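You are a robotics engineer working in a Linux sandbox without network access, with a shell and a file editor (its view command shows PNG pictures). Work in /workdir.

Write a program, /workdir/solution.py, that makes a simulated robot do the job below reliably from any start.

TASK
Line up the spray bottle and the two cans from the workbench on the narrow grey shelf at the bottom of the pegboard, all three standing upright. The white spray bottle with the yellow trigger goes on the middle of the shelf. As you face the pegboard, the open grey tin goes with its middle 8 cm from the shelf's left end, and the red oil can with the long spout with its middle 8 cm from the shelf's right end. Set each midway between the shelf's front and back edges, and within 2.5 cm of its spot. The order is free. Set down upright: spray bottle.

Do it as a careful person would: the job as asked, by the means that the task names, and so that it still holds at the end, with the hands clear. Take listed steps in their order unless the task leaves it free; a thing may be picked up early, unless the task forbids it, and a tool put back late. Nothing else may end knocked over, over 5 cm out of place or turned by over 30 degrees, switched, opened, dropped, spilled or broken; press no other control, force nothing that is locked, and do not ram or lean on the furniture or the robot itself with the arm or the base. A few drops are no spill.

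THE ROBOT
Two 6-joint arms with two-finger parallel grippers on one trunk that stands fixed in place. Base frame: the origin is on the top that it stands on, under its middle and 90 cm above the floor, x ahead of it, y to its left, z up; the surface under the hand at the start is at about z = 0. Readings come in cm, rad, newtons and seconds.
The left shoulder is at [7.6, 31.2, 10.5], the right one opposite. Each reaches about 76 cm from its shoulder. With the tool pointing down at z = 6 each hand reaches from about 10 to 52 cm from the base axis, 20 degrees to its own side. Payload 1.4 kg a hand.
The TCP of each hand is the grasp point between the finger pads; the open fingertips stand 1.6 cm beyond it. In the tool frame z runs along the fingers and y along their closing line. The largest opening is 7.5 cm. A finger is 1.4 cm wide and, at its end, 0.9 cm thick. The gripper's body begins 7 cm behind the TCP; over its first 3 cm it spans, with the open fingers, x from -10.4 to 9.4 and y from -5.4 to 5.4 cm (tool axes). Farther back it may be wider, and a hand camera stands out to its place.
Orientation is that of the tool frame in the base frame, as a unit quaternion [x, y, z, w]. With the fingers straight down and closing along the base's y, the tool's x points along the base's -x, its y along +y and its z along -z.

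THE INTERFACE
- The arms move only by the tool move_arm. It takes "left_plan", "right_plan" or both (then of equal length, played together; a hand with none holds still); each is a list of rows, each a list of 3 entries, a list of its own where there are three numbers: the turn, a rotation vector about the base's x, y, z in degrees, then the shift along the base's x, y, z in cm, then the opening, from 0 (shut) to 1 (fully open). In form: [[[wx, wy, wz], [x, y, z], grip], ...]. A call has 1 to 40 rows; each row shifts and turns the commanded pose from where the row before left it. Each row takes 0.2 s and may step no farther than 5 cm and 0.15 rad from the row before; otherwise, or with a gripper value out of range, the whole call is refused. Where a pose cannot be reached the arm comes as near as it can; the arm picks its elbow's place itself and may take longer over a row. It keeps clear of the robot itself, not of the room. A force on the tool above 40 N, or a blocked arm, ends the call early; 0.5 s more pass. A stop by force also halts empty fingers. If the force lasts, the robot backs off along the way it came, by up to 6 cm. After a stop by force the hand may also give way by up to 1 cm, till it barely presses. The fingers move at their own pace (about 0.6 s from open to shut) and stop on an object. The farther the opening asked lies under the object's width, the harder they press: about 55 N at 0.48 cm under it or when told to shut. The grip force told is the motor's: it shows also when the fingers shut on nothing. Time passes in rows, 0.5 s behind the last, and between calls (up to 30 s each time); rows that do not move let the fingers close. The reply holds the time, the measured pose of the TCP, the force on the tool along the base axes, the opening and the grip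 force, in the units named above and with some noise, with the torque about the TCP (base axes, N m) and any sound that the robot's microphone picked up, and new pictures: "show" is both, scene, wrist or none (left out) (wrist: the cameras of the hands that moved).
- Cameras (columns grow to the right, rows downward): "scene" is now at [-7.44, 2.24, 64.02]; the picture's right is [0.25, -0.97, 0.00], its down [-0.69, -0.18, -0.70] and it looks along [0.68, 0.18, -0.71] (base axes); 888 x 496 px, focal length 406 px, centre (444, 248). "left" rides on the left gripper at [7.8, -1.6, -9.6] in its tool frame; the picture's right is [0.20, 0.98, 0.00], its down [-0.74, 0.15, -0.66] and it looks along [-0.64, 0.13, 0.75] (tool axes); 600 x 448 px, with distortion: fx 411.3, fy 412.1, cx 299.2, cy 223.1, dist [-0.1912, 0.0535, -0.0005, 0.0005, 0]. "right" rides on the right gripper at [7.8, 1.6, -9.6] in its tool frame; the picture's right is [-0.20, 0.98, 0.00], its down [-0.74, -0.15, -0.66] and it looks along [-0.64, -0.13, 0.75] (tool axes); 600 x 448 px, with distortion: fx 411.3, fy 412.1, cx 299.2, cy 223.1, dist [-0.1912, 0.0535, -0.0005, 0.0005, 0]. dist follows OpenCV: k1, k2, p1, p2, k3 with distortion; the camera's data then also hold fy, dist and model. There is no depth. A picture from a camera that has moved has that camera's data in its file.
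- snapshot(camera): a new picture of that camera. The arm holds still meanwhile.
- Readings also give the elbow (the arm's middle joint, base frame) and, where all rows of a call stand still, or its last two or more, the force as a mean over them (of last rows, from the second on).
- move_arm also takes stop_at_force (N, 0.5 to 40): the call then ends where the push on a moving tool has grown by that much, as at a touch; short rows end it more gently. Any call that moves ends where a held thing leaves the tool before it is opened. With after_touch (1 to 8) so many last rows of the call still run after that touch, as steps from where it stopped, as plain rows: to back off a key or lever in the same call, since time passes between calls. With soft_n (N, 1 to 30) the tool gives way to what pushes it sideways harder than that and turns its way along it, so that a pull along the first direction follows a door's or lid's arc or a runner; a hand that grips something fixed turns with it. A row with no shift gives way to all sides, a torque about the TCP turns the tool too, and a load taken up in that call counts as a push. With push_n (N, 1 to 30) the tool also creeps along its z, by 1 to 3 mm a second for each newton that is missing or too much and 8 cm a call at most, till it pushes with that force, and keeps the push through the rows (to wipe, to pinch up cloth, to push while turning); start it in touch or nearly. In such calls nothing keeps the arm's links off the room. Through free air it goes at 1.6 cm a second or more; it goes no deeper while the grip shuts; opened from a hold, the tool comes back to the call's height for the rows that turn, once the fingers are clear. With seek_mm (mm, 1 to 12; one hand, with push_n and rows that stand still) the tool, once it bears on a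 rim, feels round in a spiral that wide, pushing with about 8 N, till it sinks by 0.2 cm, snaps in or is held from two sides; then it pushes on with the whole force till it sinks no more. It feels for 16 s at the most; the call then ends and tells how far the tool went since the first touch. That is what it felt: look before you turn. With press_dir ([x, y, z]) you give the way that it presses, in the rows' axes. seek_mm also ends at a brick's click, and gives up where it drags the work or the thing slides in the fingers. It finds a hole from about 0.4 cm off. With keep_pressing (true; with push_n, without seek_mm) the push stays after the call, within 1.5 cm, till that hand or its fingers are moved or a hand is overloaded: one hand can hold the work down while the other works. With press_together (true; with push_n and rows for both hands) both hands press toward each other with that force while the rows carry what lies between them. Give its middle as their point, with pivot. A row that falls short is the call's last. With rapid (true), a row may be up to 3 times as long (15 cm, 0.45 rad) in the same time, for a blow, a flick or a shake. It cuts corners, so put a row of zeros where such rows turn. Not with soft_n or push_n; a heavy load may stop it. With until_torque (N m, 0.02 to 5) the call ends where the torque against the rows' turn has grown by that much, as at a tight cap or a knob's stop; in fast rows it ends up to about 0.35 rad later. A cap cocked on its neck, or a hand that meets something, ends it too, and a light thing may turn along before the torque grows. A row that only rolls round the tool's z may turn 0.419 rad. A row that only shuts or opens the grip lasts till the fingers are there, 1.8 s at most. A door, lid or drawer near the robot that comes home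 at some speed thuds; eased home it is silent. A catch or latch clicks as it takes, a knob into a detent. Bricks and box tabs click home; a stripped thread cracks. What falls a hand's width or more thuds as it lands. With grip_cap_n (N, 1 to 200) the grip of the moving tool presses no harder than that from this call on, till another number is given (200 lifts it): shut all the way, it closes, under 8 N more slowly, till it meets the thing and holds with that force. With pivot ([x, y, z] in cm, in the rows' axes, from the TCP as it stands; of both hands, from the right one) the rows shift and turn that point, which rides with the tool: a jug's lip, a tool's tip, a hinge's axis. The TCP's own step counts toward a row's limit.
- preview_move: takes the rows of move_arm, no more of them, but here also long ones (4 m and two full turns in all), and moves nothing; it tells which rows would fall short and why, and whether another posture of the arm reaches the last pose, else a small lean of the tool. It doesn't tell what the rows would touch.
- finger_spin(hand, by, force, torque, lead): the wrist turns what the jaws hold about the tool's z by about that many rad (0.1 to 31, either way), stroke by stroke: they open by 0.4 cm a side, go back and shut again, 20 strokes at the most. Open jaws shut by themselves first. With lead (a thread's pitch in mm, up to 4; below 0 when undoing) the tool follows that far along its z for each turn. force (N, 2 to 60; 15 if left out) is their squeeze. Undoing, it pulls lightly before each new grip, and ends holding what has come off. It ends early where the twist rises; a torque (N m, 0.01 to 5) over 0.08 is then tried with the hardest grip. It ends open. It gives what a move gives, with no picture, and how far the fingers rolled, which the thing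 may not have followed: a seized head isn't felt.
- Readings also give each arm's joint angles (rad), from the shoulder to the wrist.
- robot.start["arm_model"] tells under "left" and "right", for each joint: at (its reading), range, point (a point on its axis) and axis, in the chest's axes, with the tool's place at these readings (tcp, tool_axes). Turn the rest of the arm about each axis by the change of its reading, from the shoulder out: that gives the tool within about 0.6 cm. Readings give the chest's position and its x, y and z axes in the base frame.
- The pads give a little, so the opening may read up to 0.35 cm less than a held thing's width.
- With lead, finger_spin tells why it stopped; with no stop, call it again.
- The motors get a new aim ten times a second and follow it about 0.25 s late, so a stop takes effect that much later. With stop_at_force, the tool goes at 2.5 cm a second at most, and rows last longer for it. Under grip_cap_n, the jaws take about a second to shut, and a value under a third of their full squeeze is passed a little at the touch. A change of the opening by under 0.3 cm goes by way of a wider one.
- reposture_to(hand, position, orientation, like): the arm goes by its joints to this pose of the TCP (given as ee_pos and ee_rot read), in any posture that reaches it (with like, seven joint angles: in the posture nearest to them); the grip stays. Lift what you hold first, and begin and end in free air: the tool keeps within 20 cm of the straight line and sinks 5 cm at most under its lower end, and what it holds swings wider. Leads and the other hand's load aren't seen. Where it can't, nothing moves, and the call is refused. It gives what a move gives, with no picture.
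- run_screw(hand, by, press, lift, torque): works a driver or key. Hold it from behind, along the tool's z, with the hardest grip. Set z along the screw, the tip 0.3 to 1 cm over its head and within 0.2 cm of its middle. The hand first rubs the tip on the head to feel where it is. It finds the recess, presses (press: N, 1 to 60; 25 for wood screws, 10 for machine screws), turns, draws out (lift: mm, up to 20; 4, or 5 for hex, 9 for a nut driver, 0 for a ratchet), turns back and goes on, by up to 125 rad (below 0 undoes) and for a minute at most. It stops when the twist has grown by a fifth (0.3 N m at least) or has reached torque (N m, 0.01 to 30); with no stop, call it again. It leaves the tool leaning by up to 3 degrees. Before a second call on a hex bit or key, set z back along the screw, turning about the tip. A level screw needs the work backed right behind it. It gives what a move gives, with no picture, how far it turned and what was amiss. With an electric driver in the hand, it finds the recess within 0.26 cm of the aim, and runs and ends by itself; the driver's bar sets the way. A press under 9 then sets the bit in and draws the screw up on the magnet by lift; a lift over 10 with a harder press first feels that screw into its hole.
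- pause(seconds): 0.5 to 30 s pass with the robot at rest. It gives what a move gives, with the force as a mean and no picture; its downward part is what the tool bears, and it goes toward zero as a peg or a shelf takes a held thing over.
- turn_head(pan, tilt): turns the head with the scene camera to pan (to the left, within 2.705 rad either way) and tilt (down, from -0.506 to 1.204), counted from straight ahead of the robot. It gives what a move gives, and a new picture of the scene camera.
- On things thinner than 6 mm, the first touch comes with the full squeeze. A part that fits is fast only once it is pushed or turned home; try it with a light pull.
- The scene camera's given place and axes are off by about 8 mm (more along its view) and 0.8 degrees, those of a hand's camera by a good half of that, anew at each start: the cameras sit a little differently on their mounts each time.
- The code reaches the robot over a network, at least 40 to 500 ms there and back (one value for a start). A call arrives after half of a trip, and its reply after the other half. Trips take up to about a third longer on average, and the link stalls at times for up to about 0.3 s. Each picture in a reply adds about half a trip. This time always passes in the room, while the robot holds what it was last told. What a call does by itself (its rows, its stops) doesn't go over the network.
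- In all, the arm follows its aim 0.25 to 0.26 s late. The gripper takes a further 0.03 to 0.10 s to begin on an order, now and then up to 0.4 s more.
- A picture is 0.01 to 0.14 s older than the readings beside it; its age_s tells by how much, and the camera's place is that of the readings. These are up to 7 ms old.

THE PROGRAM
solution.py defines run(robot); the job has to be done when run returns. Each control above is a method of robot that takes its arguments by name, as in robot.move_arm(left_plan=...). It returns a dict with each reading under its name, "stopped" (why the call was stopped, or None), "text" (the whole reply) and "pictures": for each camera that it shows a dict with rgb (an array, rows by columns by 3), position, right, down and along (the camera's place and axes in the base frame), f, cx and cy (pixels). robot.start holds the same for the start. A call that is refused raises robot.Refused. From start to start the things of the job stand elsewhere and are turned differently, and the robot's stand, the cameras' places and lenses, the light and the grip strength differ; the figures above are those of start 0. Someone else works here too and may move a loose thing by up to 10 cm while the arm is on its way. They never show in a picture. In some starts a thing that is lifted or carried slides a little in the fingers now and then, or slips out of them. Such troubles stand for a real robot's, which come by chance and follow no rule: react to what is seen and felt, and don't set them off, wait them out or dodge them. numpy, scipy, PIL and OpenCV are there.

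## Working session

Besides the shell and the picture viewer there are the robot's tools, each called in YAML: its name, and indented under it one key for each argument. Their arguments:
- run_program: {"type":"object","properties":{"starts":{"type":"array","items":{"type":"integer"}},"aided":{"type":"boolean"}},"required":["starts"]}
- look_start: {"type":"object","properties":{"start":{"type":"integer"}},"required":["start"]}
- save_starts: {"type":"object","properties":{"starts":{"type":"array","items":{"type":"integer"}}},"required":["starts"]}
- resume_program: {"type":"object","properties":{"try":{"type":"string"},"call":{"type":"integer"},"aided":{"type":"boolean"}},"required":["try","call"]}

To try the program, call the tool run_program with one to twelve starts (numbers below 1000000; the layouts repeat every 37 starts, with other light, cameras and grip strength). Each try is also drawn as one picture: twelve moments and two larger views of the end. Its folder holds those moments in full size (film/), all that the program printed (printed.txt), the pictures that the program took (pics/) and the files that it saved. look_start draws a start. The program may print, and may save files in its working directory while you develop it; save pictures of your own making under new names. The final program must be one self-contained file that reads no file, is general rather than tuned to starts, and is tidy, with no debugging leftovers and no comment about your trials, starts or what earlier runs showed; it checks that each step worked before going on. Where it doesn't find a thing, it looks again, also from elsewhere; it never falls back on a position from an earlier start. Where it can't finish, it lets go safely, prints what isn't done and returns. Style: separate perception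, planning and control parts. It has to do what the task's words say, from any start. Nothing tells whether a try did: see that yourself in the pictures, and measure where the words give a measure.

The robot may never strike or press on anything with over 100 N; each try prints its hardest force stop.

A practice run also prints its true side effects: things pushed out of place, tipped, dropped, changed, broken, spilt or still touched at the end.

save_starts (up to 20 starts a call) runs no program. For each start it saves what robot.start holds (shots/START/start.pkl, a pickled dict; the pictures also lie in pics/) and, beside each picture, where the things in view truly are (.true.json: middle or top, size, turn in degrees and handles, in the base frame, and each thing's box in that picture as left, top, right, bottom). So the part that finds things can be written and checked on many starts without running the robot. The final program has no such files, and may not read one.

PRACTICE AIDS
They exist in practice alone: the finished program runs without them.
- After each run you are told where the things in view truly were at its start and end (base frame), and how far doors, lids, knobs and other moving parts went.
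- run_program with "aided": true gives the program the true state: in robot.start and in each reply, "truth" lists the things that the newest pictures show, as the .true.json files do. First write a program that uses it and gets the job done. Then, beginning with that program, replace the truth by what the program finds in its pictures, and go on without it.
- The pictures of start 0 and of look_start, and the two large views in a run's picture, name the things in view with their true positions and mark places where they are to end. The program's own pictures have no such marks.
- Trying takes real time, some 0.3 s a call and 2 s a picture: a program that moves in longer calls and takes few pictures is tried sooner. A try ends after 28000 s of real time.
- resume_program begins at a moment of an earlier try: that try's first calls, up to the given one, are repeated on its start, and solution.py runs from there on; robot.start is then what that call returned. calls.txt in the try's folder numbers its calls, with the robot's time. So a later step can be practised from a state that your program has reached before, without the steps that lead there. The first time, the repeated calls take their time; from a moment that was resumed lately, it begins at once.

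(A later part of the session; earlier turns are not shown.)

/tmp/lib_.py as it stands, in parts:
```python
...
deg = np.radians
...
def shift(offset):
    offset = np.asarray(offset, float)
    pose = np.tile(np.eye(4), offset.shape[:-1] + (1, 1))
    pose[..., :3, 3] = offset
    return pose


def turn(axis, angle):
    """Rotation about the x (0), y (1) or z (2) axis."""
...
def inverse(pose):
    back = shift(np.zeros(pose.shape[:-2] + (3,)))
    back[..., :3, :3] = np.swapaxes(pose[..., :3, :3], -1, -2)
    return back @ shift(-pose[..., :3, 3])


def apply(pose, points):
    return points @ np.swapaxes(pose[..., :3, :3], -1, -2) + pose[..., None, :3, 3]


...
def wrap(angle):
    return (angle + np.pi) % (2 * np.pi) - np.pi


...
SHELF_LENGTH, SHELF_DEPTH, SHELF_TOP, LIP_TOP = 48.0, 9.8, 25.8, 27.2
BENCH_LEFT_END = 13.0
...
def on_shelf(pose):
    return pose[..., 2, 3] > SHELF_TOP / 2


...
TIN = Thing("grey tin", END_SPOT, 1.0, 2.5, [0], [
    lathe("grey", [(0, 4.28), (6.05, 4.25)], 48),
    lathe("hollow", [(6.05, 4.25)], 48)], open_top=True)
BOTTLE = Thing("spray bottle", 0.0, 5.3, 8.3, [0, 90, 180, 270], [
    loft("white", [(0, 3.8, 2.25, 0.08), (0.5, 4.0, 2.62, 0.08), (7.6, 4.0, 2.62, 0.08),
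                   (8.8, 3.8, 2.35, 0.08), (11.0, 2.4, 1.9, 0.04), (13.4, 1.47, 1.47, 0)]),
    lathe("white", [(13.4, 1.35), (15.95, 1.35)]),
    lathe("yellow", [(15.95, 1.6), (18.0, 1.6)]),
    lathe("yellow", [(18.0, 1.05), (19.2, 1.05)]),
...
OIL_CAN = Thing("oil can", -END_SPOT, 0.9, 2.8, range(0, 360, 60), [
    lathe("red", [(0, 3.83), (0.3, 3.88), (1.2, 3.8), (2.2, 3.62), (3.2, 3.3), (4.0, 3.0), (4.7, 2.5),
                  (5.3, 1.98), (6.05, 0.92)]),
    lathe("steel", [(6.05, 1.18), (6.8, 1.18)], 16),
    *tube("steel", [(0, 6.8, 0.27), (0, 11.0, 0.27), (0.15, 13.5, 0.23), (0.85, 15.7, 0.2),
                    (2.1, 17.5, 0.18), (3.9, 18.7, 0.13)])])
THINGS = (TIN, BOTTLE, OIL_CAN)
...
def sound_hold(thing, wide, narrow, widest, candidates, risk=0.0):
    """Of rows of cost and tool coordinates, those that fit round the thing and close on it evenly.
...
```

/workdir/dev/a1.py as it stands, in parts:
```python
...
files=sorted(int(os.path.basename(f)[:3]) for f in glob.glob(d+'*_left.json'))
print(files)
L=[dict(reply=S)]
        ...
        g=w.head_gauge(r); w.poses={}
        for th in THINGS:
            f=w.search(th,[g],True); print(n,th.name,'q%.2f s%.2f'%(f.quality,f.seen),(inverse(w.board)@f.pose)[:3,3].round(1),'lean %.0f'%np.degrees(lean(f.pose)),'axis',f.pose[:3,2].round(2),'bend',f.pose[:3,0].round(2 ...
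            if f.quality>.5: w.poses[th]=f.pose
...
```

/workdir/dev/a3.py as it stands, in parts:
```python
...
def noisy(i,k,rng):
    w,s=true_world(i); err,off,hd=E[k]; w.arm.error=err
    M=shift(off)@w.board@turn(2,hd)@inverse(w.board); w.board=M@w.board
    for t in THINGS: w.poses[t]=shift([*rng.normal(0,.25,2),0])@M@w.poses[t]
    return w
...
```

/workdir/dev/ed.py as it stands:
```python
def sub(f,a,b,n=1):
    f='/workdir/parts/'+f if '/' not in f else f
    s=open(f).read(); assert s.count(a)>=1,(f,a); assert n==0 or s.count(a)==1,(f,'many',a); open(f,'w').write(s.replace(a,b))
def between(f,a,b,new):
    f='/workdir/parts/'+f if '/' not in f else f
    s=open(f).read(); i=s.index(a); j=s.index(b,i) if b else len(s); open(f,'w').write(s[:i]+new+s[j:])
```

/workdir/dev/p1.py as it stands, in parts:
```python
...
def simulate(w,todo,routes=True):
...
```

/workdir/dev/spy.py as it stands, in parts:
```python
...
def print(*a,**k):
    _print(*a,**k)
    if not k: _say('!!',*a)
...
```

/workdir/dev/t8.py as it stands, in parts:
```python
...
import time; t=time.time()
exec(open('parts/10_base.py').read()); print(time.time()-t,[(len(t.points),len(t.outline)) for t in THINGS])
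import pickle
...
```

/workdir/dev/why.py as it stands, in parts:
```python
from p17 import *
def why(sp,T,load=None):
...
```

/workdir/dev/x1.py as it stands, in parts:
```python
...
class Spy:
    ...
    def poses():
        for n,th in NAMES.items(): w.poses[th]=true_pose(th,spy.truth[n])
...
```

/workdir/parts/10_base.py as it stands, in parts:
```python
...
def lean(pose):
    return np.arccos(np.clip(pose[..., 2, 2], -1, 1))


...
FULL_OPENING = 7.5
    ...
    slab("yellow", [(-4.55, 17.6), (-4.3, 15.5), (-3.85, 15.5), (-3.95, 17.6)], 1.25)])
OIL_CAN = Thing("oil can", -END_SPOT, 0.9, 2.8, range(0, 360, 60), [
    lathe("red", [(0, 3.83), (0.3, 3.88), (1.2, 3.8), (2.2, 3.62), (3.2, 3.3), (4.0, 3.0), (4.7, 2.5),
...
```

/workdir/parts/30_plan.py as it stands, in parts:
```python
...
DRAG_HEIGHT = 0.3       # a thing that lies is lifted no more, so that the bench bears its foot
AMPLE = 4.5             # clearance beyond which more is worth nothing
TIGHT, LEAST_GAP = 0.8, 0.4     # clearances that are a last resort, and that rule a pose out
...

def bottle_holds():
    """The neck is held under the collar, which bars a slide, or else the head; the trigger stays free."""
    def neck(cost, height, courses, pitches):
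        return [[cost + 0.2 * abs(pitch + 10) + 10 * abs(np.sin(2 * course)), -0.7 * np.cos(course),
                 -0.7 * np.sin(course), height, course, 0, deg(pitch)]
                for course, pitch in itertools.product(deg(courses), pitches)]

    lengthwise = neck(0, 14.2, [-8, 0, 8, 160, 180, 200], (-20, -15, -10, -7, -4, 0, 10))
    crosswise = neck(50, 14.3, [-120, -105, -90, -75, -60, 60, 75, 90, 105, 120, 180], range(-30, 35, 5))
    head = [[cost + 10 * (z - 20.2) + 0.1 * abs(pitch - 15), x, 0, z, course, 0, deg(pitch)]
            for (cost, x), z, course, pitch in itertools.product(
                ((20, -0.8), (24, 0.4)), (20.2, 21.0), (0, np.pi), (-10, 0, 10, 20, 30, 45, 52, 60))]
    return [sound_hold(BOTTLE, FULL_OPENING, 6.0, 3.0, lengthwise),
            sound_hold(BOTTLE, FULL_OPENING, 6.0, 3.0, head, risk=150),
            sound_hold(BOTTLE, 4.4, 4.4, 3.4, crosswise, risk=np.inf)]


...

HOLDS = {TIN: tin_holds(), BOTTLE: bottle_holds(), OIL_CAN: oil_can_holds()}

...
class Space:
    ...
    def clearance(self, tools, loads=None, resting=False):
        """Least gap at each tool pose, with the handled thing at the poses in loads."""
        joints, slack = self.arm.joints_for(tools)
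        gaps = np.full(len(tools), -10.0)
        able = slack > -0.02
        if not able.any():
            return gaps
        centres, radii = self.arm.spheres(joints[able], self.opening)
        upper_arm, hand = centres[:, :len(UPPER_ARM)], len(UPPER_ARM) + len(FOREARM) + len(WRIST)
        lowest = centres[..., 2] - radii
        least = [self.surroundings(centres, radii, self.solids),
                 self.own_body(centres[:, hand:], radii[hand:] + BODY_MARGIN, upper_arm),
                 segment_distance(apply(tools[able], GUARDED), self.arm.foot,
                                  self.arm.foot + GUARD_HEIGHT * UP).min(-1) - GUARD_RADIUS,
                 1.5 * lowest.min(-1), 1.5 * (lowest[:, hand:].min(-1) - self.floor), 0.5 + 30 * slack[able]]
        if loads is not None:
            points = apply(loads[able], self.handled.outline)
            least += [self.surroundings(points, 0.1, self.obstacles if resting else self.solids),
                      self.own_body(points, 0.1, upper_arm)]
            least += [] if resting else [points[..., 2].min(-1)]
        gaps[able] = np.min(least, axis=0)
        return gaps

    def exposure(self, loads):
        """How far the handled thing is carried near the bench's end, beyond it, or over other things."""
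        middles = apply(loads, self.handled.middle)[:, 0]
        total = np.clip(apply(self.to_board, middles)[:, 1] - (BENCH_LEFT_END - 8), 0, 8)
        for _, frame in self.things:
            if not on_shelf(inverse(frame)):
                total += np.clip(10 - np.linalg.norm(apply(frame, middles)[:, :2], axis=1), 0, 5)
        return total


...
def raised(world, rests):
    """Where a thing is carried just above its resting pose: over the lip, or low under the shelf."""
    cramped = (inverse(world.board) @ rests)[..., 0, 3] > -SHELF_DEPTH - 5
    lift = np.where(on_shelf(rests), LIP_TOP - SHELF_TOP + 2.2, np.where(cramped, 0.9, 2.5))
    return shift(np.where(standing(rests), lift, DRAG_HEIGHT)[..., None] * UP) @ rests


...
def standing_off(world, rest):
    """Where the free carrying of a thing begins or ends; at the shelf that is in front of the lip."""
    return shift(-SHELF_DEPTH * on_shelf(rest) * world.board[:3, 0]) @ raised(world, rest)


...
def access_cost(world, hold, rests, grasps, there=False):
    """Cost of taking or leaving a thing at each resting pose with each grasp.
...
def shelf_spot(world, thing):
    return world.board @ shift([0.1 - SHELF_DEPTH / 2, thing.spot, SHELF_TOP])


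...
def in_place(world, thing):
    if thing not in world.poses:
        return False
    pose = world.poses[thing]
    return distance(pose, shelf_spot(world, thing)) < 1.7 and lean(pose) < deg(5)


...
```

```bash
cd /workdir/dev && cat > /tmp/e.py <<'E'
import sys; sys.path.insert(0,'/workdir/dev')
from ed import *
f='/workdir/parts/30_plan.py'
sub(f,'''        middles = apply(loads, self.handled.middle)[:, 0]
        total = np.clip(apply(self.to_board, middles)[:, 1] - (BENCH_LEFT_END - 8), 0, 8)
''','''        middles = apply(loads, self.handled.middle)[:, 0]
        margin = END_MARGIN + 0.45 * loads[:, 2, 3]
        total = 0.7 * np.clip(apply(self.to_board, middles)[:, 1] - (BENCH_LEFT_END - margin), 0, 20)
''')
sub(f,'''    """Where the free carrying of a thing begins or ends; at the shelf that is in front of the lip."""
    return shift(-SHELF_DEPTH * on_shelf(rest) * world.board[:3, 0]) @ raised(world, rest)
''','''    """Where the free carrying of a thing begins or ends; at the shelf, before the lip and over the bench."""
    overhang = max(0, (inverse(world.board) @ rest)[1, 3] - (BENCH_LEFT_END - END_MARGIN))
    return shift(world.board[:3, :3] @ [-SHELF_DEPTH, -overhang, 0] * on_shelf(rest)) @ raised(world, rest)
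''')
sub(f,'''AMPLE = 4.5 ''','''END_MARGIN = 7.0        # a thing is carried so far from the bench's end, and farther when it is high
AMPLE = 4.5 ''')
E
cat ed.py; python /tmp/e.py; export OMP_NUM_THREADS=1; (python a4.py 0 2 > /tmp/r0.txt 2>&1 & python a4.py 1 2 > /tmp/r1.txt 2>&1; wait); cat /tmp/r0.txt /tmp/r1.txt
```

```text
def sub(f,a,b,n=1):
    f='/workdir/parts/'+f if '/' not in f else f
    s=open(f).read(); assert s.count(a)>=1,(f,a); assert n==0 or s.count(a)==1,(f,'many',a); open(f,'w').write(s.replace(a,b))
def between(f,a,b,new):
    f='/workdir/parts/'+f if '/' not in f else f
    s=open(f).read(); i=s.index(a); j=s.index(b,i) if b else len(s); open(f,'w').write(s[:i]+new+s[j:])
0  risk 7.3 len 52 n35 gap 1.8 end 0.7 slack 0.73 [-6.  8.  4.] [-15.   8.] [-19.   7.] [-16.   7.] [38. 37. 35.  7.  0. 27.] 1s
2  risk 4.6 len 43 n29 gap 2.4 end -0.1 slack 0.46 [-16.   4.   6.] [-19.   2.] [-18.   3.] [-17.   6.] [45. 38. 34. 15.  0. 33.] 1s
4 bottle up risk 4.1 len 49 n32 gap 2.2 end -0.1 slack 0.48 [-20.   2.   6.] [-18.   2.] [-20.  -3.] [-19.   2.] [45. 38. 34. 14.  0. 33.] 1s
6  risk 4.0 len 52 n38 gap 1.9 end -0.2 slack 0.35 [-14.   6.   4.] [-16.   1.] [-22.  -3.] [-17.   3.] [39. 44. 34. 15.  0. 36.] 1s
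8  risk 4.9 len 43 n27 gap 2.0 end -0.2 slack 0.46 [-18.   6.   6.] [-18.   4.] [-18.   4.] [-17.   6.] [36. 34. 34. 16.  0. 36.] 1s
10 bottle up risk 4.0 len 52 n34 gap 2.2 end -0.2 slack 0.49 [-17.   4.   6.] [-17.   2.] [-23.  -4.] [-18.   3.] [38. 37. 34. 15.  0. 36.] 1s
12 bottle up risk 4.1 len 53 n38 gap 2.2 end 0.3 slack 0.56 [-14.   4.   4.] [-17.   1.] [-22.  -3.] [-18.   2.] [44. 48. 35. 22.  0. 27.] 1s
14  risk 5.4 len 44 n29 gap 2.0 end -0.3 slack 0.50 [-25.   7.   6.] [-23.   6.] [-20.   5.] [-17.   6.] [39. 52. 34. 29.  0. 30.] 1s
16  risk 4.0 len 53 n36 gap 2.2 end -0.1 slack 0.44 [-14.   1.   4.] [-17.  -1.] [-22.  -5.] [-18.   1.] [43. 37. 34. 15.  0. 33.] 1s
18 bottle up risk 3.9 len 58 n40 gap 2.5 end -0.1 slack 0.41 [-22.   6.   6.] [-19.   1.] [-21.  -7.] [-20.  -6.] [42. 37. 34. 15.  0. 33.] 1s
20 bottle up risk 4.1 len 58 n42 gap 2.7 end 0.3 slack 0.56 [-7. -1.  4.] [-17.   0.] [-20.  -3.] [-18.   3.] [42. 37. 34.  8.  0. 30.] 1s
22 bottle up risk 4.1 len 50 n36 gap 2.2 end -0.2 slack 0.47 [-27.   2.   6.] [-23.   2.] [-20.  -2.] [-18.   3.] [37. 37. 34. 16.  0. 36.] 1s
24 bottle up risk 3.9 len 65 n46 gap 2.9 end -0.1 slack 0.41 [-18.   7.   6.] [-20.  -0.] [-21. -11.] [-20.  -8.] [44. 37. 34. 15.  0. 33.] 1s
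26 bottle up risk 4.0 len 52 n36 gap 2.1 end -0.1 slack 0.47 [-15.   1.   6.] [-18.   1.] [-22.  -5.] [-18.   2.] [37. 52. 34. 22.  0. 30.] 1s
28  risk 4.2 len 50 n37 gap 2.2 end -0.2 slack 0.44 [-27.   6.   6.] [-23.   3.] [-20.  -1.] [-18.   3.] [38. 31. 34. 15.  0. 36.] 1s
30  risk 4.0 len 50 n34 gap 2.8 end -0.2 slack 0.29 [-18.   5.   6.] [-18.   1.] [-18.  -4.] [-19.   2.] [38. 42. 34. 15.  0. 36.] 1s
32 bottle up risk 4.2 len 48 n36 gap 2.2 end -0.1 slack 0.55 [-24.  -3.   6.] [-23.  -2.] [-22.  -3.] [-18.   3.] [43. 37. 34. 15.  0. 33.] 1s
34  risk 4.2 len 73 n65 gap 2.5 end 0.3 slack 0.48 [-5.  9.  4.] [-21.   5.] [-19.  -3.] [-20.  -6.] [42. 48. 35. 22.  0. 27.] 1s
36  risk 4.3 len 56 n40 gap 2.2 end -0.2 slack 0.39 [-24.   9.   6.] [-17.   2.] [-19.  -3.] [-17.   3.] [37. 42. 34. 16.  0. 36.] 1s
mean [ 4.4 52.7 37.4]
1  risk 4.0 len 54 n38 gap 1.9 end -0.1 slack 0.55 [-9. -3.  4.] [-17.   0.] [-21.  -2.] [-16.   4.] [37. 40. 34. 15.  0. 33.] 1s
3  risk 3.9 len 76 n63 gap 1.6 end 0.7 slack 0.68 [-4.  1.  4.] [-14. -15.] [-17. -18.] [-19.  -7.] [38. 33. 35.  8.  0. 27.] 1s
5 bottle up risk 3.9 len 68 n49 gap 2.2 end -0.2 slack 0.40 [-22.   6.   6.] [-23.  -1.] [-20. -13.] [-20.  -8.] [44. 32. 34. 15.  0. 36.] 1s
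7  risk 4.2 len 52 n37 gap 1.9 end -0.3 slack 0.46 [-26.   8.   6.] [-24.   3.] [-20.  -3.] [-17.   4.] [42. 47. 34. 30.  0. 30.] 1s
9 bottle up risk 3.9 len 68 n51 gap 2.2 end -0.2 slack 0.46 [-24.   8.   6.] [-22.  -1.] [-21. -13.] [-20.  -8.] [37. 31. 34. 16.  0. 36.] 1s
11 bottle up risk 4.0 len 51 n34 gap 2.2 end 0.3 slack 0.58 [-12.  -1.   4.] [-14.   0.] [-19.  -2.] [-18.   1.] [42. 48. 35. 23.  0. 27.] 1s
13 bottle up risk 4.0 len 52 n36 gap 2.1 end 0.6 slack 0.47 [-30.   5.   6.] [-27.   1.] [-21.  -2.] [-17.   3.] [36. 54. 35. 16.  0. 27.] 1s
15  risk 6.0 len 49 n37 gap 2.2 end 0.3 slack 0.55 [-9.  2.  4.] [-15.   4.] [-17.   6.] [-17.   7.] [42. 48. 35. 23.  0. 27.] 1s
17 bottle up risk 4.1 len 48 n31 gap 2.2 end -0.2 slack 0.48 [-20.   3.   6.] [-21.   1.] [-21.  -3.] [-19.   3.] [39. 38. 34. 15.  0. 36.] 1s
19  risk 5.8 len 46 n31 gap 1.6 end 0.0 slack 0.53 [-11.   5.   4.] [-15.   6.] [-18.   6.] [-16.   6.] [43. 31. 34.  7.  0. 33.] 1s
21 bottle up risk 4.0 len 52 n35 gap 2.2 end 0.3 slack 0.48 [-25.  -1.   6.] [-24.  -0.] [-25.  -2.] [-21.  -1.] [40. 46. 35. 22.  0. 27.] 1s
23 bottle up risk 3.9 len 50 n33 gap 2.7 end 0.3 slack 0.58 [-21.  -5.   6.] [-21.  -5.] [-20.  -6.] [-20.  -2.] [42. 48. 35. 23.  0. 27.] 1s
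25  risk 4.5 len 43 n27 gap 1.8 end -0.1 slack 0.47 [-18.   3.   6.] [-18.   2.] [-18.   2.] [-17.   5.] [43. 37. 34. 15.  0. 33.] 1s
27 bottle up risk 4.0 len 49 n34 gap 2.5 end -0.2 slack 0.39 [-16.   4.   6.] [-18.   2.] [-18.  -3.] [-16.   4.] [37. 42. 34. 16.  0. 36.] 1s
29 bottle up risk 4.0 len 50 n34 gap 2.5 end -0.1 slack 0.53 [-16.   6.   6.] [-17.   1.] [-18.  -3.] [-16.   4.] [43. 36. 34. 14.  0. 33.] 1s
31 bottle up risk 4.0 len 67 n46 gap 2.7 end 0.3 slack 0.60 [-23.   9.   6.] [-22.   4.] [-21. -10.] [-20.  -7.] [43. 45. 35. 22.  0. 27.] 1s
33 bottle up risk 4.0 len 51 n40 gap 2.5 end -0.2 slack 0.47 [-28.  -1.   6.] [-26.  -0.] [-20.  -3.] [-18.   2.] [37. 30. 34. 15.  0. 36.] 1s
35 bottle up risk 3.9 len 63 n46 gap 2.2 end -0.1 slack 0.51 [-8. -0.  4.] [-16.   1.] [-18.  -3.] [-20.  -3.] [43. 37. 34. 15.  0. 33.] 1s
mean [ 4.2 54.9 39. ]
```

```bash
cd /workdir/dev && cat > /tmp/e.py <<'E'
import sys; sys.path.insert(0,'/workdir/dev')
from ed import *
f='/workdir/parts/30_plan.py'
sub(f,'''    """Where the free carrying of a thing begins or ends; at the shelf, before the lip and over the bench."""
    overhang = max(0, (inverse(world.board) @ rest)[1, 3] - (BENCH_LEFT_END - END_MARGIN))
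    return shift(world.board[:3, :3] @ [-SHELF_DEPTH, -overhang, 0] * on_shelf(rest)) @ raised(world, rest)
''','''    """Where the free carrying of a thing begins or ends; at the shelf that is in front of the lip."""
    return shift(-SHELF_DEPTH * on_shelf(rest) * world.board[:3, 0]) @ raised(world, rest)
''')
sub(f,'''END_MARGIN = 7.0        # a thing is carried so far from the bench's end, and farther when it is high
''','')
sub(f,'''        margin = END_MARGIN + 0.45 * loads[:, 2, 3]
        total = 0.7 * np.clip(apply(self.to_board, middles)[:, 1] - (BENCH_LEFT_END - margin), 0, 20)
''','''        margin = np.minimum(8 + 0.7 * loads[:, 2, 3], 15)
        total = np.clip(apply(self.to_board, middles)[:, 1] - (BENCH_LEFT_END - margin), 0, 15)
''')
E
python /tmp/e.py; export OMP_NUM_THREADS=1; (python a4.py 0 4 > /tmp/r0.txt 2>&1 & python a4.py 2 4 > /tmp/r1.txt 2>&1; wait); cat /tmp/r0.txt /tmp/r1.txt
```

```text
0  risk 11.4 len 49 n37 gap 1.7 end 2.7 slack 0.71 [-6.  8.  4.] [-14.   7.] [-17.   6.] [-16.  13.] [38. 47. 35.  7.  0. 27.] 1s
4 bottle up risk 9.8 len 58 n45 gap 2.2 end 2.6 slack 0.48 [-20.   2.   6.] [-21.  -4.] [-22.  -5.] [-20.   5.] [45. 48. 34. 14.  0. 33.] 1s
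8  risk 10.5 len 68 n59 gap 2.2 end 2.4 slack 0.48 [-18.   6.   6.] [-25.  -1.] [-29.  -2.] [-28.  -2.] [36. 44. 34. 16.  0. 36.] 1s
12 bottle up risk 10.1 len 66 n51 gap 2.2 end 1.9 slack 0.56 [-14.   4.   4.] [-14.  -3.] [-22.  -4.] [-22.  -2.] [44. 58. 35. 22.  0. 27.] 1s
16  risk 9.9 len 62 n47 gap 2.2 end 2.6 slack 0.44 [-14.   1.   4.] [-18.  -2.] [-19.  -3.] [-21.  -2.] [42. 47. 34. 15.  0. 33.] 1s
20 bottle up risk 9.8 len 68 n55 gap 2.7 end 2.8 slack 0.56 [-7. -1.  4.] [-17.  -1.] [-23.  -4.] [-22.  -2.] [42. 47. 34.  8.  0. 30.] 1s
24 bottle up risk 9.8 len 60 n47 gap 2.9 end 2.6 slack 0.41 [-18.   7.   6.] [-17.  -0.] [-21.  -3.] [-19.   6.] [44. 47. 34. 15.  0. 33.] 1s
28  risk 9.8 len 62 n51 gap 2.2 end 2.4 slack 0.49 [-27.   6.   6.] [-20.  -2.] [-19.  -2.] [-18.   1.] [38. 41. 34. 15.  0. 36.] 1s
32 bottle up risk 9.8 len 57 n44 gap 2.2 end 2.6 slack 0.55 [-24.  -3.   6.] [-24.  -3.] [-23.  -3.] [-23.  -3.] [43. 47. 34. 15.  0. 33.] 1s
36  risk 9.9 len 65 n53 gap 2.2 end 2.4 slack 0.39 [-24.   9.   6.] [-17.  -1.] [-19.  -5.] [-20.  -0.] [37. 52. 34. 16.  0. 36.] 1s
mean [10.1 61.6 48.9]
2  risk 9.9 len 50 n36 gap 2.5 end 2.6 slack 0.46 [-16.   4.   6.] [-19.   0.] [-18.   1.] [-19.   7.] [45. 48. 34. 15.  0. 33.] 1s
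6  risk 10.1 len 61 n49 gap 2.2 end 2.4 slack 0.35 [-14.   6.   4.] [-16.   3.] [-19.  -4.] [-23.  -2.] [39. 54. 34. 15.  0. 36.] 1s
10 bottle up risk 9.7 len 58 n45 gap 2.2 end 2.4 slack 0.49 [-17.   4.   6.] [-18.  -2.] [-21.  -5.] [-19.   5.] [38. 47. 34. 15.  0. 36.] 1s
14  risk 11.3 len 48 n34 gap 2.2 end 1.9 slack 0.50 [-25.   7.   6.] [-23.   5.] [-24.   6.] [-21.   8.] [39. 62. 34. 29.  0. 30.] 1s
18 bottle up risk 9.5 len 60 n45 gap 2.5 end 2.6 slack 0.41 [-22.   6.   6.] [-21.  -1.] [-22.  -4.] [-18.  -1.] [42. 47. 34. 15.  0. 33.] 1s
22 bottle up risk 9.9 len 62 n53 gap 2.2 end 2.4 slack 0.47 [-27.   2.   6.] [-25.  -2.] [-25.  -6.] [-20.  -3.] [37. 47. 34. 16.  0. 36.] 1s
26 bottle up risk 9.6 len 57 n42 gap 2.2 end 2.2 slack 0.47 [-15.   1.   6.] [-19.  -1.] [-20.  -4.] [-18.   4.] [37. 62. 34. 22.  0. 30.] 1s
30  risk 10.0 len 50 n37 gap 2.8 end 2.4 slack 0.29 [-18.   5.   6.] [-17.   1.] [-19.   2.] [-19.   7.] [38. 52. 34. 15.  0. 36.] 1s
34  risk 10.1 len 68 n58 gap 1.2 end 1.9 slack 0.48 [-5.  9.  4.] [-12.   6.] [-16.  -5.] [-20.  -1.] [42. 58. 35. 22.  0. 27.] 1s
mean [10.  57.  44.3]
```

```bash
cd /workdir/dev && sed -i 's/total = np.clip(apply(self.to_board, middles)\[:, 1\] - (BENCH_LEFT_END - margin), 0, 15)/total = 0.6 * np.clip(apply(self.to_board, middles)[:, 1] - (BENCH_LEFT_END - margin), 0, 15)/' ../parts/30_plan.py && cat > a5.py <<'E'
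"""realistic lying poses: which have any grasp to take them"""
from a3 import *
def case(th,seed):
    rng=np.random.default_rng(seed); i=int(rng.integers(37)); w=noisy(i,int(rng.integers(len(E))),rng)
    for t in THINGS:
        if t is not th: w.poses[t]=shelf_spot(w,t)
    while True:
        a=rng.uniform(0,2*np.pi); b=a+rng.normal(0,1.2); r=rng.uniform(4,24)
        x,y=np.array([-22,-6] if th is BOTTLE else [-17,-18] if th is OIL_CAN else [-20,0])+rng.normal(0,4,2)+r*np.array([np.cos(b),np.sin(b)])
        k=int(rng.choice(4,p=[.08,.42,.08,.42])) if th is BOTTLE else int(rng.integers(len(th.lying)))
        P=shift([x,y,0])@turn(2,a)@th.lying[k]; over=apply(P,th.points)[:,0].max()-2
        if over>0 and rng.random()<.5: a=np.sign(np.sin(a))*(np.pi/2-rng.normal(.15,.1)); P=shift([x,y,0])@turn(2,a)@th.lying[k]
        P=shift([min(0,2.0-apply(P,th.points)[:,0].max()),0,0])@P
        if y<9 and np.linalg.norm(apply(w.board@P,th.points)[:,:2]-w.arm.foot[:2],axis=1).min()>5: break
    w.poses[th]=w.board@P
    return w,'i%d mid %s foot %s head %4.0f roll %d'%(i,apply(P,th.middle)[0,:2].round(),(w.arm.foot-w.board[:3,3])[:2].round(),np.degrees(wrap(a)),k)
def takes(w,th,holds): return [(access_cost(w,h,w.poses[th][None],h.grasps,there=True)[0]).min() for h in holds]
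if __name__=='__main__':
  th={'oil':OIL_CAN,'bot':BOTTLE,'tin':TIN}[sys.argv[1]]; n=int(sys.argv[2]); full=len(sys.argv)>3; tk=ok=0
  print([(len(h.grasps),h.width.round(1)) for h in HOLDS[th]])
  for seed in range(n):
    w,d=case(th,seed); c=takes(w,th,HOLDS[th]); t=np.isfinite(c).any(); tk+=t; s=''
    if t and full:
        t0=time.time(); out=simulate(w,[th],False); good=in_place(w,th); ok+=good
        if not good: print(seed,d,np.round(c),'BAD',' '.join(l[5:15] for l in out),'%.0fs'%(time.time()-t0),flush=True)
    if not t: print(seed,d,'no take',flush=True)
  print('== take',tk,'ok',ok,'of',n)
E
export OMP_NUM_THREADS=1; (python a5.py bot 60 f > /tmp/r0.txt 2>&1 & python a5.py oil 40 f > /tmp/r1.txt 2>&1; python a5.py tin 30 f > /tmp/r2.txt 2>&1; wait); cat /tmp/r0.txt; tail -1 /tmp/r1.txt;  cat /tmp/r2.txt
```

```text
[(55, np.float64(3.0)), (105, np.float64(2.6)), (95, np.float64(3.1))]
1 i17 mid [-26.  -3.] foot [-46.   4.] head  147 roll 1 no take
2 i30 mid [-10.   4.] foot [-46.  -2.] head   20 roll 1 no take
3 i30 mid [-15.  -8.] foot [-46.  -3.] head   58 roll 1 no take
4 i26 mid [-11. -11.] foot [-46. -11.] head   63 roll 1 no take
5 i24 mid [-4. -9.] foot [-52.   3.] head  -85 roll 3 no take
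6 i16 mid [-12.   9.] foot [-51.   3.] head   44 roll 3 no take
12 i22 mid [-5.  8.] foot [-46.   3.] head   87 roll 1 no take
13 i33 mid [ -6. -21.] foot [-46.   8.] head   77 roll 1 no take
14 i5 mid [ -4. -18.] foot [-53.  10.] head -102 roll 3 no take
15 i34 mid [-5.  0.] foot [-51.  -6.] head   82 roll 3 no take
21 i11 mid [-4.  4.] foot [-51.  -6.] head   73 roll 3 no take
22 i28 mid [-18. -16.] foot [-45.   6.] head  -59 roll 1 no take
27 i0 mid [-7.  4.] foot [-46.   4.] head   72 roll 3 no take
28 i24 mid [-7. -4.] foot [-52.   3.] head  -72 roll 3 no take
30 i3 mid [-11.   7.] foot [-45.   6.] head   39 roll 3 no take
34 i2 mid [ -4. -13.] foot [-51.   3.] head  -86 roll 3 no take
39 i36 mid [-8.  4.] foot [-46.  -1.] head   82 roll 1 no take
40 i20 mid [-15. -13.] foot [-51.   2.] head   17 roll 1 no take
41 i24 mid [-9.  6.] foot [-51.   2.] head   53 roll 1 no take
42 i3 mid [-16. -16.] foot [-46.   9.] head  -77 roll 3 [ inf  inf 202.] BAD UCK ['spra 4s
43 i18 mid [-8.  2.] foot [-53.   3.] head   95 roll 1 no take
49 i1 mid [-16.  -7.] foot [-45.  -4.] head   -2 roll 1 no take
53 i27 mid [ -6. -10.] foot [-46.  -2.] head -111 roll 3 no take
55 i35 mid [-9.  9.] foot [-53.   5.] head  -19 roll 0 no take
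58 i18 mid [-3.  1.] foot [-51.   2.] head   82 roll 3 no take
== take 36 ok 35 of 60
== take 8 ok 8 of 40
[(960, np.float64(1.0)), (192, np.float64(0.8))]
9 i15 mid [-21.  -5.] foot [-51.  -5.] head  -29 roll 0 no take
10 i28 mid [ -3. -13.] foot [-46.   7.] head  -57 roll 0 no take
12 i22 mid [-16. -14.] foot [-46.   3.] head  150 roll 0 no take
13 i33 mid [ -3. -15.] foot [-46.   8.] head   77 roll 0 no take
15 i34 mid [-2.  3.] foot [-51.  -6.] head  -21 roll 0 no take
20 i33 mid [-17. -12.] foot [-47.   8.] head   -5 roll 0 no take
22 i28 mid [-16. -10.] foot [-45.   6.] head  -59 roll 0 no take
28 i24 mid [-2.  2.] foot [-52.   3.] head  -18 roll 0 no take
== take 22 ok 22 of 30
```

```bash
cd /workdir/dev && cat > a6.py <<'E'
from a5 import *
from why import why
def ring(z,backs,courses,pitches,banks=(0,)):
    return [[0,-b*np.cos(c),-b*np.sin(c),z,c,deg(k),deg(p)] for b in backs for c in deg(courses) for p in pitches for k in banks]
th={'oil':OIL_CAN,'bot':BOTTLE}[sys.argv[1]]
if th is BOTTLE:
    C=[-135,-120,-105,-90,-75,-60,-45,45,60,75,90,105,120,135]
    H={'neck rich':sound_hold(th,4.4,4.4,3.4,ring(14.3,[.7],C,range(-50,55,5))),
       'neck 1.0':sound_hold(th,4.0,4.0,3.4,ring(14.3,[1.0],C,range(-50,55,5))),
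       'neck bank':sound_hold(th,4.6,4.6,3.9,ring(14.3,[.9],C,range(-50,55,10),(-15,15))),
       'shoulder':sound_hold(th,6.2,6.2,5.4,ring(12.3,[.8],C,range(-50,55,5))),
       'collar':sound_hold(th,4.4,4.4,3.4,ring(16.8,[1.0],C,range(-50,55,5))),
       'tail':sound_hold(th,5.0,5.0,4.2,[[0,x,y*s,z,s*deg(c),deg(90),0] for x in (2.8,3.3,3.8) for y in (-1.0,-1.4) for s in (1,-1) for z in (20,) for c in range(60,165,15)])}
else:
    C=range(0,360,15)
    H={'tip':sound_hold(th,3.2,3.2,.9,ring(9,[.8],C,range(-45,50,10))),
       'tip8':sound_hold(th,3.2,3.2,.9,ring(8.2,[.8],C,range(-45,50,10))),
       'tip11':sound_hold(th,3.2,3.2,.9,ring(11,[1.0],C,range(-45,50,10))),
       'bank':sound_hold(th,3.2,3.2,1.6,ring(9,[.8],C,range(-45,50,15),(-20,20))),
       'axial':sound_hold(th,7.5,7.5,6.3,[[0,-b*np.cos(c),-b*np.sin(c),2.8,c,deg(90),0] for b in (2.9,3.3) for c in deg(C)])}
print({k:(len(h.grasps),float(h.width.round(1))) for k,h in H.items()}); R=[]
for seed in range(60):
    w,d=case(th,seed)
    if np.isfinite(takes(w,th,HOLDS[th])).any(): continue
    c=[access_cost(w,h,w.poses[th][None],h.grasps,there=True)[0] for h in H.values()]; R.append([np.isfinite(x).any() for x in c])
    print(seed,d.split('foot')[0],d.split(']')[-1],*['%s %.0f %s'%(k,x.min(),co(h.grasps[x.argmin()])[3:].round().astype(int)) for (k,h),x in zip(H.items(),c) if np.isfinite(x).any()][:2],flush=True)
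R=np.array(R); print(len(R),dict(zip(H,R.sum(0).tolist())),'any',R.any(1).sum())
E
sed -i 's/^from p17 import \*/from p1 import */' why.py; export OMP_NUM_THREADS=1; (python a6.py bot > /tmp/r0.txt 2>&1 & python a6.py oil > /tmp/r1.txt 2>&1; wait); cat /tmp/r0.txt /tmp/r1.txt
```

```text
{'neck rich': (117, 3.2), 'neck 1.0': (103, 3.2), 'neck bank': (78, 3.9), 'shoulder': (206, 4.8), 'collar': (28, 3.2), 'tail': (79, 3.8)}
1 i17 mid [-26.  -3.]   head  147 roll 1 shoulder 198 [105   0 175]
2 i30 mid [-10.   4.]   head   20 roll 1
3 i30 mid [-15.  -8.]   head   58 roll 1 shoulder 228 [-105    0  -30] tail 13 [-135   90    0]
4 i26 mid [-11. -11.]   head   63 roll 1 tail 32 [-135   90    0]
5 i24 mid [-4. -9.]   head  -85 roll 3
6 i16 mid [-12.   9.]   head   44 roll 3
12 i22 mid [-5.  8.]   head   87 roll 1
13 i33 mid [ -6. -21.]   head   77 roll 1
14 i5 mid [ -4. -18.]   head -102 roll 3 tail 11 [ -45  -90 -180]
15 i34 mid [-5.  0.]   head   82 roll 3
21 i11 mid [-4.  4.]   head   73 roll 3
22 i28 mid [-18. -16.]   head  -59 roll 1 neck 1.0 26 [-90   0 -35] neck bank 16 [-90 -15 -30]
27 i0 mid [-7.  4.]   head   72 roll 3
28 i24 mid [-7. -4.]   head  -72 roll 3
30 i3 mid [-11.   7.]   head   39 roll 3
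34 i2 mid [ -4. -13.]   head  -86 roll 3 tail 20 [ -45  -90 -180]
39 i36 mid [-8.  4.]   head   82 roll 1 tail 12 [-135   90    0]
40 i20 mid [-15. -13.]   head   17 roll 1
41 i24 mid [-9.  6.]   head   53 roll 1 tail 59 [-135   90    0]
43 i18 mid [-8.  2.]   head   95 roll 1 shoulder 208 [ 75   0 135] tail 9 [-135   90    0]
49 i1 mid [-16.  -7.]   head   -2 roll 1 shoulder 196 [-75   0 -35]
53 i27 mid [ -6. -10.]   head -111 roll 3 neck rich 182 [-75   0 130] neck 1.0 69 [-75   0 140]
55 i35 mid [-9.  9.]   head  -19 roll 0 neck 1.0 116 [ 75   0 -25]
58 i18 mid [-3.  1.]   head   82 roll 3
24 {'neck rich': 1, 'neck 1.0': 3, 'neck bank': 1, 'shoulder': 6, 'collar': 0, 'tail': 9} any 12
{'tip': (309, 0.5), 'tip8': (235, 0.6), 'tip11': (289, 0.6), 'bank': (293, 1.3), 'axial': (41, 5.7)}
0 i31 mid [-38. -31.]   head  -97 roll 2 tip 15 [-120    0  -15] tip8 11 [-120    0  -15]
1 i17 mid [-21. -15.]   head  147 roll 4 tip 13 [-60   0 145] tip8 8 [-60   0 145]
2 i30 mid [-8. -8.]   head   20 roll 4 axial 68 [60 90  0]
3 i30 mid [-10. -20.]   head   58 roll 2 tip 255 [-135    0  -45] axial 10 [180  90   0]
4 i26 mid [ -6. -23.]   head   63 roll 5 tip 28 [ 45   0 -45] tip8 72 [ 15   0 -25]
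5 i24 mid [-7. -1.]   head   16 roll 1 tip 66 [-105    0  -45] tip8 102 [-120    0  -15]
6 i16 mid [-7. -3.]   head   44 roll 3 axial 21 [120  90   0]
7 i34 mid [-17. -30.]   head  -64 roll 4 tip 21 [120   0 -25] tip8 13 [120   0 -25]
9 i15 mid [-18. -23.]   head  -29 roll 4 tip 19 [120   0 -45] tip8 18 [120   0 -35]
10 i28 mid [ -1. -31.]   head  -57 roll 4
11 i4 mid [-13.  -2.]   head   47 roll 2 tip 239 [-135    0  -45] tip8 305 [-150    0    5]
12 i22 mid [-1. -4.]   head   87 roll 2
13 i33 mid [ -3. -33.]   head   77 roll 5 tip 37 [-150    0  175] tip8 38 [-150    0  165]
14 i5 mid [ -4. -30.]   head -102 roll 0 tip 62 [45  0 -5] tip8 38 [30  0 -5]
16 i19 mid [-34. -25.]   head  -71 roll 1 tip 2 [-60   0 -15] tip8 2 [-60   0 -15]
17 i27 mid [-29. -23.]   head  -95 roll 4 tip 19 [120   0 -15] tip8 13 [120   0 -15]
18 i33 mid [-16. -18.]   head -152 roll 4 tip 26 [-60   0 145] tip8 20 [-60   0 165]
19 i21 mid [-32. -35.]   head -166 roll 4 tip 27 [-60   0 145] tip8 21 [-60   0 165]
20 i33 mid [-14. -30.]   head   -5 roll 4 tip 22 [120   0 -45] tip8 15 [120   0 -35]
21 i11 mid [-1. -8.]   head   73 roll 3
22 i28 mid [-13. -28.]   head  -59 roll 2 tip 23 [-120    0  -35] tip8 18 [-120    0  -35]
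24 i14 mid [ -2. -23.]   head  -93 roll 1 tip 74 [-30   0  15] tip8 82 [-15   0   5]
27 i0 mid [-2. -8.]   head   72 roll 2 axial 188 [180  90   0]
28 i24 mid [  1. -16.]   head  -72 roll 4
29 i34 mid [-27. -21.]   head  137 roll 4 tip 19 [-60   0 145] tip8 12 [-60   0 165]
30 i3 mid [-6. -5.]   head   78 roll 4 axial 11 [60 90  0]
32 i32 mid [-22.  -4.]   head -118 roll 3 tip 37 [180   0  -5] tip8 26 [  0   0 165]
34 i2 mid [ -2. -25.]   head  -86 roll 2 axial 22 [ 120  -90 -180]
35 i3 mid [ -9. -42.]   head  -33 roll 2
37 i5 mid [-20.  -9.]   head   23 roll 5 tip 7 [ 60   0 -25] tip8 7 [ 60   0 -25]
38 i9 mid [-17. -14.]   head  174 roll 2 tip 13 [ 60   0 145] tip8 10 [ 60   0 145]
39 i36 mid [-3. -8.]   head   82 roll 2 axial 13 [180  90   0]
42 i3 mid [-11. -28.]   head  -77 roll 4 tip8 181 [135   0 -25] bank 163 [120 -20 -30]
43 i18 mid [ -3. -10.]   head   95 roll 1 tip 77 [ 75   0 135] tip8 75 [ 75   0 135]
44 i24 mid [-27.  -8.]   head  122 roll 2 tip 15 [ 60   0 145] tip8 11 [ 60   0 145]
46 i18 mid [-12. -34.]   head  -81 roll 3 tip 50 [180   0 -45] bank 202 [180 -20 -45]
47 i3 mid [-14. -22.]   head  -51 roll 5 tip 11 [ 75   0 -45] tip8 11 [ 75   0 -15]
48 i4 mid [-20. -22.]   head -170 roll 2 tip 16 [ 60   0 145] tip8 13 [ 60   0 145]
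49 i1 mid [-11. -19.]   head   -2 roll 0 tip 5 [  0   0 -45] tip8 20 [ 15   0 -35]
52 i35 mid [-11. -36.]   head    6 roll 1 tip 7 [-60   0 -45] tip8 14 [-75   0 -25]
54 i11 mid [-19.  -9.]   head   46 roll 4 tip 24 [120   0 -45] tip8 29 [120   0 -35]
55 i35 mid [-4. -3.]   head  -79 roll 0 tip 81 [ 45   0 -45] tip8 90 [60  0 -5]
56 i13 mid [ -7. -15.]   head  129 roll 3 tip8 223 [-15   0 145] axial 19 [120  90   0]
57 i2 mid [-18. -32.]   head  -99 roll 3 tip 41 [180   0 -45] tip8 21 [180   0 -35]
58 i18 mid [ -3. -11.]   head   82 roll 5 tip 95 [ 15   0 -35] tip8 91 [ 15   0 -35]
45 {'tip': 32, 'tip8': 32, 'tip11': 24, 'bank': 32, 'axial': 33} any 40
```

```bash
cd /workdir/dev && cat > /tmp/e.py <<'E'
import sys; sys.path.insert(0,'/workdir/dev')
from ed import *
f='/workdir/parts/30_plan.py'
between(f,'def bottle_holds():','HOLDS = {','''def round_axis(cost, height, short, courses, pitches, bank=0):
    """Candidates that point at a thing's axis at some height, with the TCP a little short of it."""
    return [[cost(course, pitch), -short * np.cos(course), -short * np.sin(course), height,
             course, deg(bank), deg(pitch)] for course, pitch in itertools.product(deg(courses), pitches)]


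def bottle_holds():
    """The neck is held under the collar, which bars a slide, or else the head; the trigger stays free.

    A bottle that lies is taken across its neck, or drawn out by the tail of its head.
    """
    def neck(cost, *args):
        return round_axis(lambda course, pitch: cost + 0.2 * abs(pitch + 10) + 10 * abs(np.sin(2 * course)), *args)

    lengthwise = neck(0, 14.2, 0.7, [-8, 0, 8, 160, 180, 200], (-20, -15, -10, -7, -4, 0, 10))
    across = [-120, -105, -90, -75, -60, 60, 75, 90, 105, 120, 180]
    crosswise = neck(50, 14.3, 0.7, across, range(-30, 35, 5))
    shallow = neck(70, 14.3, 1.0, across, range(-45, 50, 5))
    head = [[cost + 10 * (z - 20.2) + 0.1 * abs(pitch - 15), x, 0, z, course, 0, deg(pitch)]
            for (cost, x), z, course, pitch in itertools.product(
                ((20, -0.8), (24, 0.4)), (20.2, 21.0), (0, np.pi), (-10, 0, 10, 20, 30, 45, 52, 60))]
    tail = [[80 + 10 * (x + y - 3.8), x, -side * y, 20.0, side * deg(course), np.pi / 2, 0]
            for x, y, side, course in itertools.product((2.8, 3.3), (1.0, 1.4), (-1, 1), (105, 120, 135))]
    return [sound_hold(BOTTLE, FULL_OPENING, 6.0, 3.0, lengthwise),
            sound_hold(BOTTLE, FULL_OPENING, 6.0, 3.0, head, risk=150),
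            sound_hold(BOTTLE, 4.4, 4.4, 3.4, crosswise, risk=np.inf),
            sound_hold(BOTTLE, 4.0, 4.0, 3.4, shallow, risk=np.inf),
            sound_hold(BOTTLE, 5.0, 5.0, 4.2, tail, risk=np.inf)]


def oil_can_holds():
    """The straight part of the spout is pinched.

    A can that lies is taken there with the fingertips, or drawn out between its foot and shoulder.
    """
    courses = range(0, 360, 15)
    spout = [row for z in (9.5, 10.5, 11.5) for row in round_axis(
        lambda _, pitch: 2 * (z - 9.5) + 0.1 * abs(pitch - 20), z, 0, courses, (5, 10, 15, 20, 30, 45))]
    tips = round_axis(lambda _, pitch: 30 + 0.2 * abs(pitch), 8.7, 0.7, courses, range(-45, 50, 10))
    body = round_axis(lambda *_: 80, 2.8, 2.9, courses, [0], bank=90)
    return [sound_hold(OIL_CAN, 6.5, 3.2, 0.9, spout),
            sound_hold(OIL_CAN, 3.2, 3.2, 0.9, tips, risk=np.inf),
            sound_hold(OIL_CAN, FULL_OPENING, FULL_OPENING, 6.3, body, risk=np.inf)]


''')
sub(f,'''            least += [] if resting else [points[..., 2].min(-1)]
''','''            # A resting thing may touch the wall, but is not to be pushed into it.
            least.append(3.5 - apply(self.to_board, points)[..., 0].max(-1) if resting else points[..., 2].min(-1))
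''')
sub('10_base.py','range(0, 360, 60), [','[100, 140, 180, 220, 260], [')
E
python /tmp/e.py; export OMP_NUM_THREADS=1; python - <<'E'
from w import *
print(np.degrees(lean(OIL_CAN.lying)),[apply(P,OIL_CAN.middle)[0,2].round(1) for P in OIL_CAN.lying])
print({t.name:[(len(h.grasps),float(h.width.round(1))) for h in HOLDS[t]] for t in THINGS})
E
sed -i "s/(inverse(w.board)@f.pose)\[:3,3\].round(1)/apply(inverse(w.board)@f.pose,th.middle)[0].round(1)/; s/for th in THINGS:/for th in [OIL_CAN]:/; s/^print(files)//" a1.py; python a1.py
```

```text
[104. 106. 107. 106. 104.] [np.float64(1.8), np.float64(1.5), np.float64(1.4), np.float64(1.5), np.float64(1.8)]
{'grey tin': [(960, 1.0), (192, 0.8)], 'spray bottle': [(55, 3.0), (105, 2.6), (95, 3.1), (97, 3.1), (15, 3.8)], 'oil can': [(719, 0.9), (301, 0.5), (2, 5.7)]}
[56.88 36.36  0.  ] 0.558989278123863
52 oil can q0.85 s1.00 [-0.5 -5.1  1.9] lean 102 axis [ 0.18  0.96 -0.21] bend [ 0.97 -0.14  0.19]
56 oil can q0.85 s1.00 [-0.5 -5.1  2. ] lean 102 axis [ 0.18  0.96 -0.21] bend [ 0.97 -0.14  0.19]
92 oil can q0.86 s1.00 [-0.5 -5.1  1.9] lean 102 axis [ 0.18  0.96 -0.22] bend [ 0.97 -0.14  0.19]
208 oil can q0.90 s1.00 [-0.2 -5.2  1.7] lean 104 axis [ 0.22  0.94 -0.24] bend [-0.58  0.33  0.74]
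```

```bash
cd /workdir/dev && sed -i 's/round_axis(lambda \*_: 80, 2.8, 2.9, courses/round_axis(lambda *_: 80, 2.8, 3.15, courses/' ../parts/30_plan.py; export OMP_NUM_THREADS=1; (python a5.py bot 60 f > /tmp/r0.txt 2>&1 & python a5.py oil 60 f > /tmp/r1.txt 2>&1; wait); cut -c1-150 /tmp/r0.txt /tmp/r1.txt
```

```text
[(55, np.float64(3.0)), (105, np.float64(2.6)), (95, np.float64(3.1)), (97, np.float64(3.1)), (15, np.float64(3.8))]
1 i17 mid [-26.  -3.] foot [-46.   4.] head  147 roll 1 no take
2 i30 mid [-10.   4.] foot [-46.  -2.] head   20 roll 1 no take
5 i24 mid [-4. -9.] foot [-52.   3.] head  -85 roll 3 no take
6 i16 mid [-12.   9.] foot [-51.   3.] head   44 roll 3 no take
12 i22 mid [-5.  8.] foot [-46.   3.] head   87 roll 1 no take
13 i33 mid [ -6. -21.] foot [-46.   8.] head   77 roll 1 no take
15 i34 mid [-5.  0.] foot [-51.  -6.] head   82 roll 3 no take
21 i11 mid [-4.  4.] foot [-51.  -6.] head   73 roll 3 no take
27 i0 mid [-7.  4.] foot [-46.   4.] head   72 roll 3 no take
28 i24 mid [-7. -4.] foot [-52.   3.] head  -72 roll 3 no take
30 i3 mid [-11.   7.] foot [-45.   6.] head   39 roll 3 no take
40 i20 mid [-15. -13.] foot [-51.   2.] head   17 roll 1 no take
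41 i24 mid [-9.  6.] foot [-51.   2.] head   53 roll 1 no take
49 i1 mid [-16.  -7.] foot [-45.  -4.] head   -2 roll 1 no take
58 i18 mid [-3.  1.] foot [-51.   2.] head   82 roll 3 no take
== take 45 ok 45 of 60
[(719, np.float64(0.9)), (301, np.float64(0.5)), (20, np.float64(5.5))]
0 i31 mid [-38. -31.] foot [-53.  -7.] head  -97 roll 1 [inf 30. 44.] BAD UCK ['oil  5s
2 i30 mid [-8. -8.] foot [-46.  -2.] head   20 roll 3 no take
3 i30 mid [-10. -20.] foot [-46.  -3.] head   58 roll 2 [inf inf 12.] BAD UCK ['oil  5s
5 i24 mid [-7. -1.] foot [-52.   3.] head   16 roll 1 no take
6 i16 mid [-7. -3.] foot [-51.   3.] head   44 roll 2 [inf inf 21.] BAD UCK ['oil  5s
7 i34 mid [-17. -30.] foot [-51.  -8.] head  -64 roll 3 [ inf 163.  21.] BAD UCK ['oil  6s
9 i15 mid [-18. -23.] foot [-51.  -5.] head  -29 roll 3 [ inf 161.  inf] BAD UCK ['oil  6s
10 i28 mid [ -2. -31.] foot [-46.   7.] head  -57 roll 3 no take
12 i22 mid [-1. -4.] foot [-46.   3.] head   87 roll 2 no take
16 i19 mid [-34. -25.] foot [-50.   9.] head  -71 roll 1 [inf 33. inf] BAD UCK ['oil  5s
17 i27 mid [-29. -23.] foot [-47.  -2.] head  -95 roll 3 [inf 31. 13.] BAD UCK ['oil  6s
20 i33 mid [-14. -30.] foot [-47.   8.] head   -5 roll 3 [ inf 164.  inf] BAD UCK ['oil  5s
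21 i11 mid [-1. -8.] foot [-51.  -6.] head   73 roll 2 no take
22 i28 mid [-13. -28.] foot [-45.   6.] head  -59 roll 1 [ inf 163.  inf] BAD UCK ['oil  5s
24 i14 mid [ -2. -23.] foot [-49. -13.] head  -93 roll 1 no take
25 i18 mid [-16. -10.] foot [-53.   1.] head  -77 roll 1 no take
27 i0 mid [-2. -8.] foot [-46.   4.] head   72 roll 1 no take
28 i24 mid [  0. -16.] foot [-52.   3.] head  -72 roll 3 no take
30 i3 mid [-6. -5.] foot [-45.   6.] head   78 roll 3 no take
34 i2 mid [ -1. -25.] foot [-51.   3.] head  -86 roll 1 no take
35 i3 mid [ -9. -42.] foot [-49.   7.] head  -33 roll 2 no take
39 i36 mid [-3. -8.] foot [-46.  -1.] head   82 roll 1 no take
40 i20 mid [-7. -2.] foot [-51.   2.] head  122 roll 0 no take
42 i3 mid [-11. -28.] foot [-46.   9.] head  -77 roll 3 [ inf 217.  20.] BAD UCK ['oil  4s
43 i18 mid [ -3. -10.] foot [-53.   3.] head   95 roll 0 no take
46 i18 mid [-12. -34.] foot [-51.   2.] head  -81 roll 3 [ inf 224.  17.] BAD UCK ['oil  4s
49 i1 mid [-11. -19.] foot [-45.  -4.] head   -2 roll 0 no take
52 i35 mid [-11. -36.] foot [-51.   2.] head    6 roll 1 [ inf 223.  inf] BAD UCK ['oil  4s
56 i13 mid [ -7. -15.] foot [-46. -13.] head  129 roll 3 no take
58 i18 mid [ -3. -11.] foot [-51.   2.] head   82 roll 4 no take
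== take 42 ok 30 of 60
```

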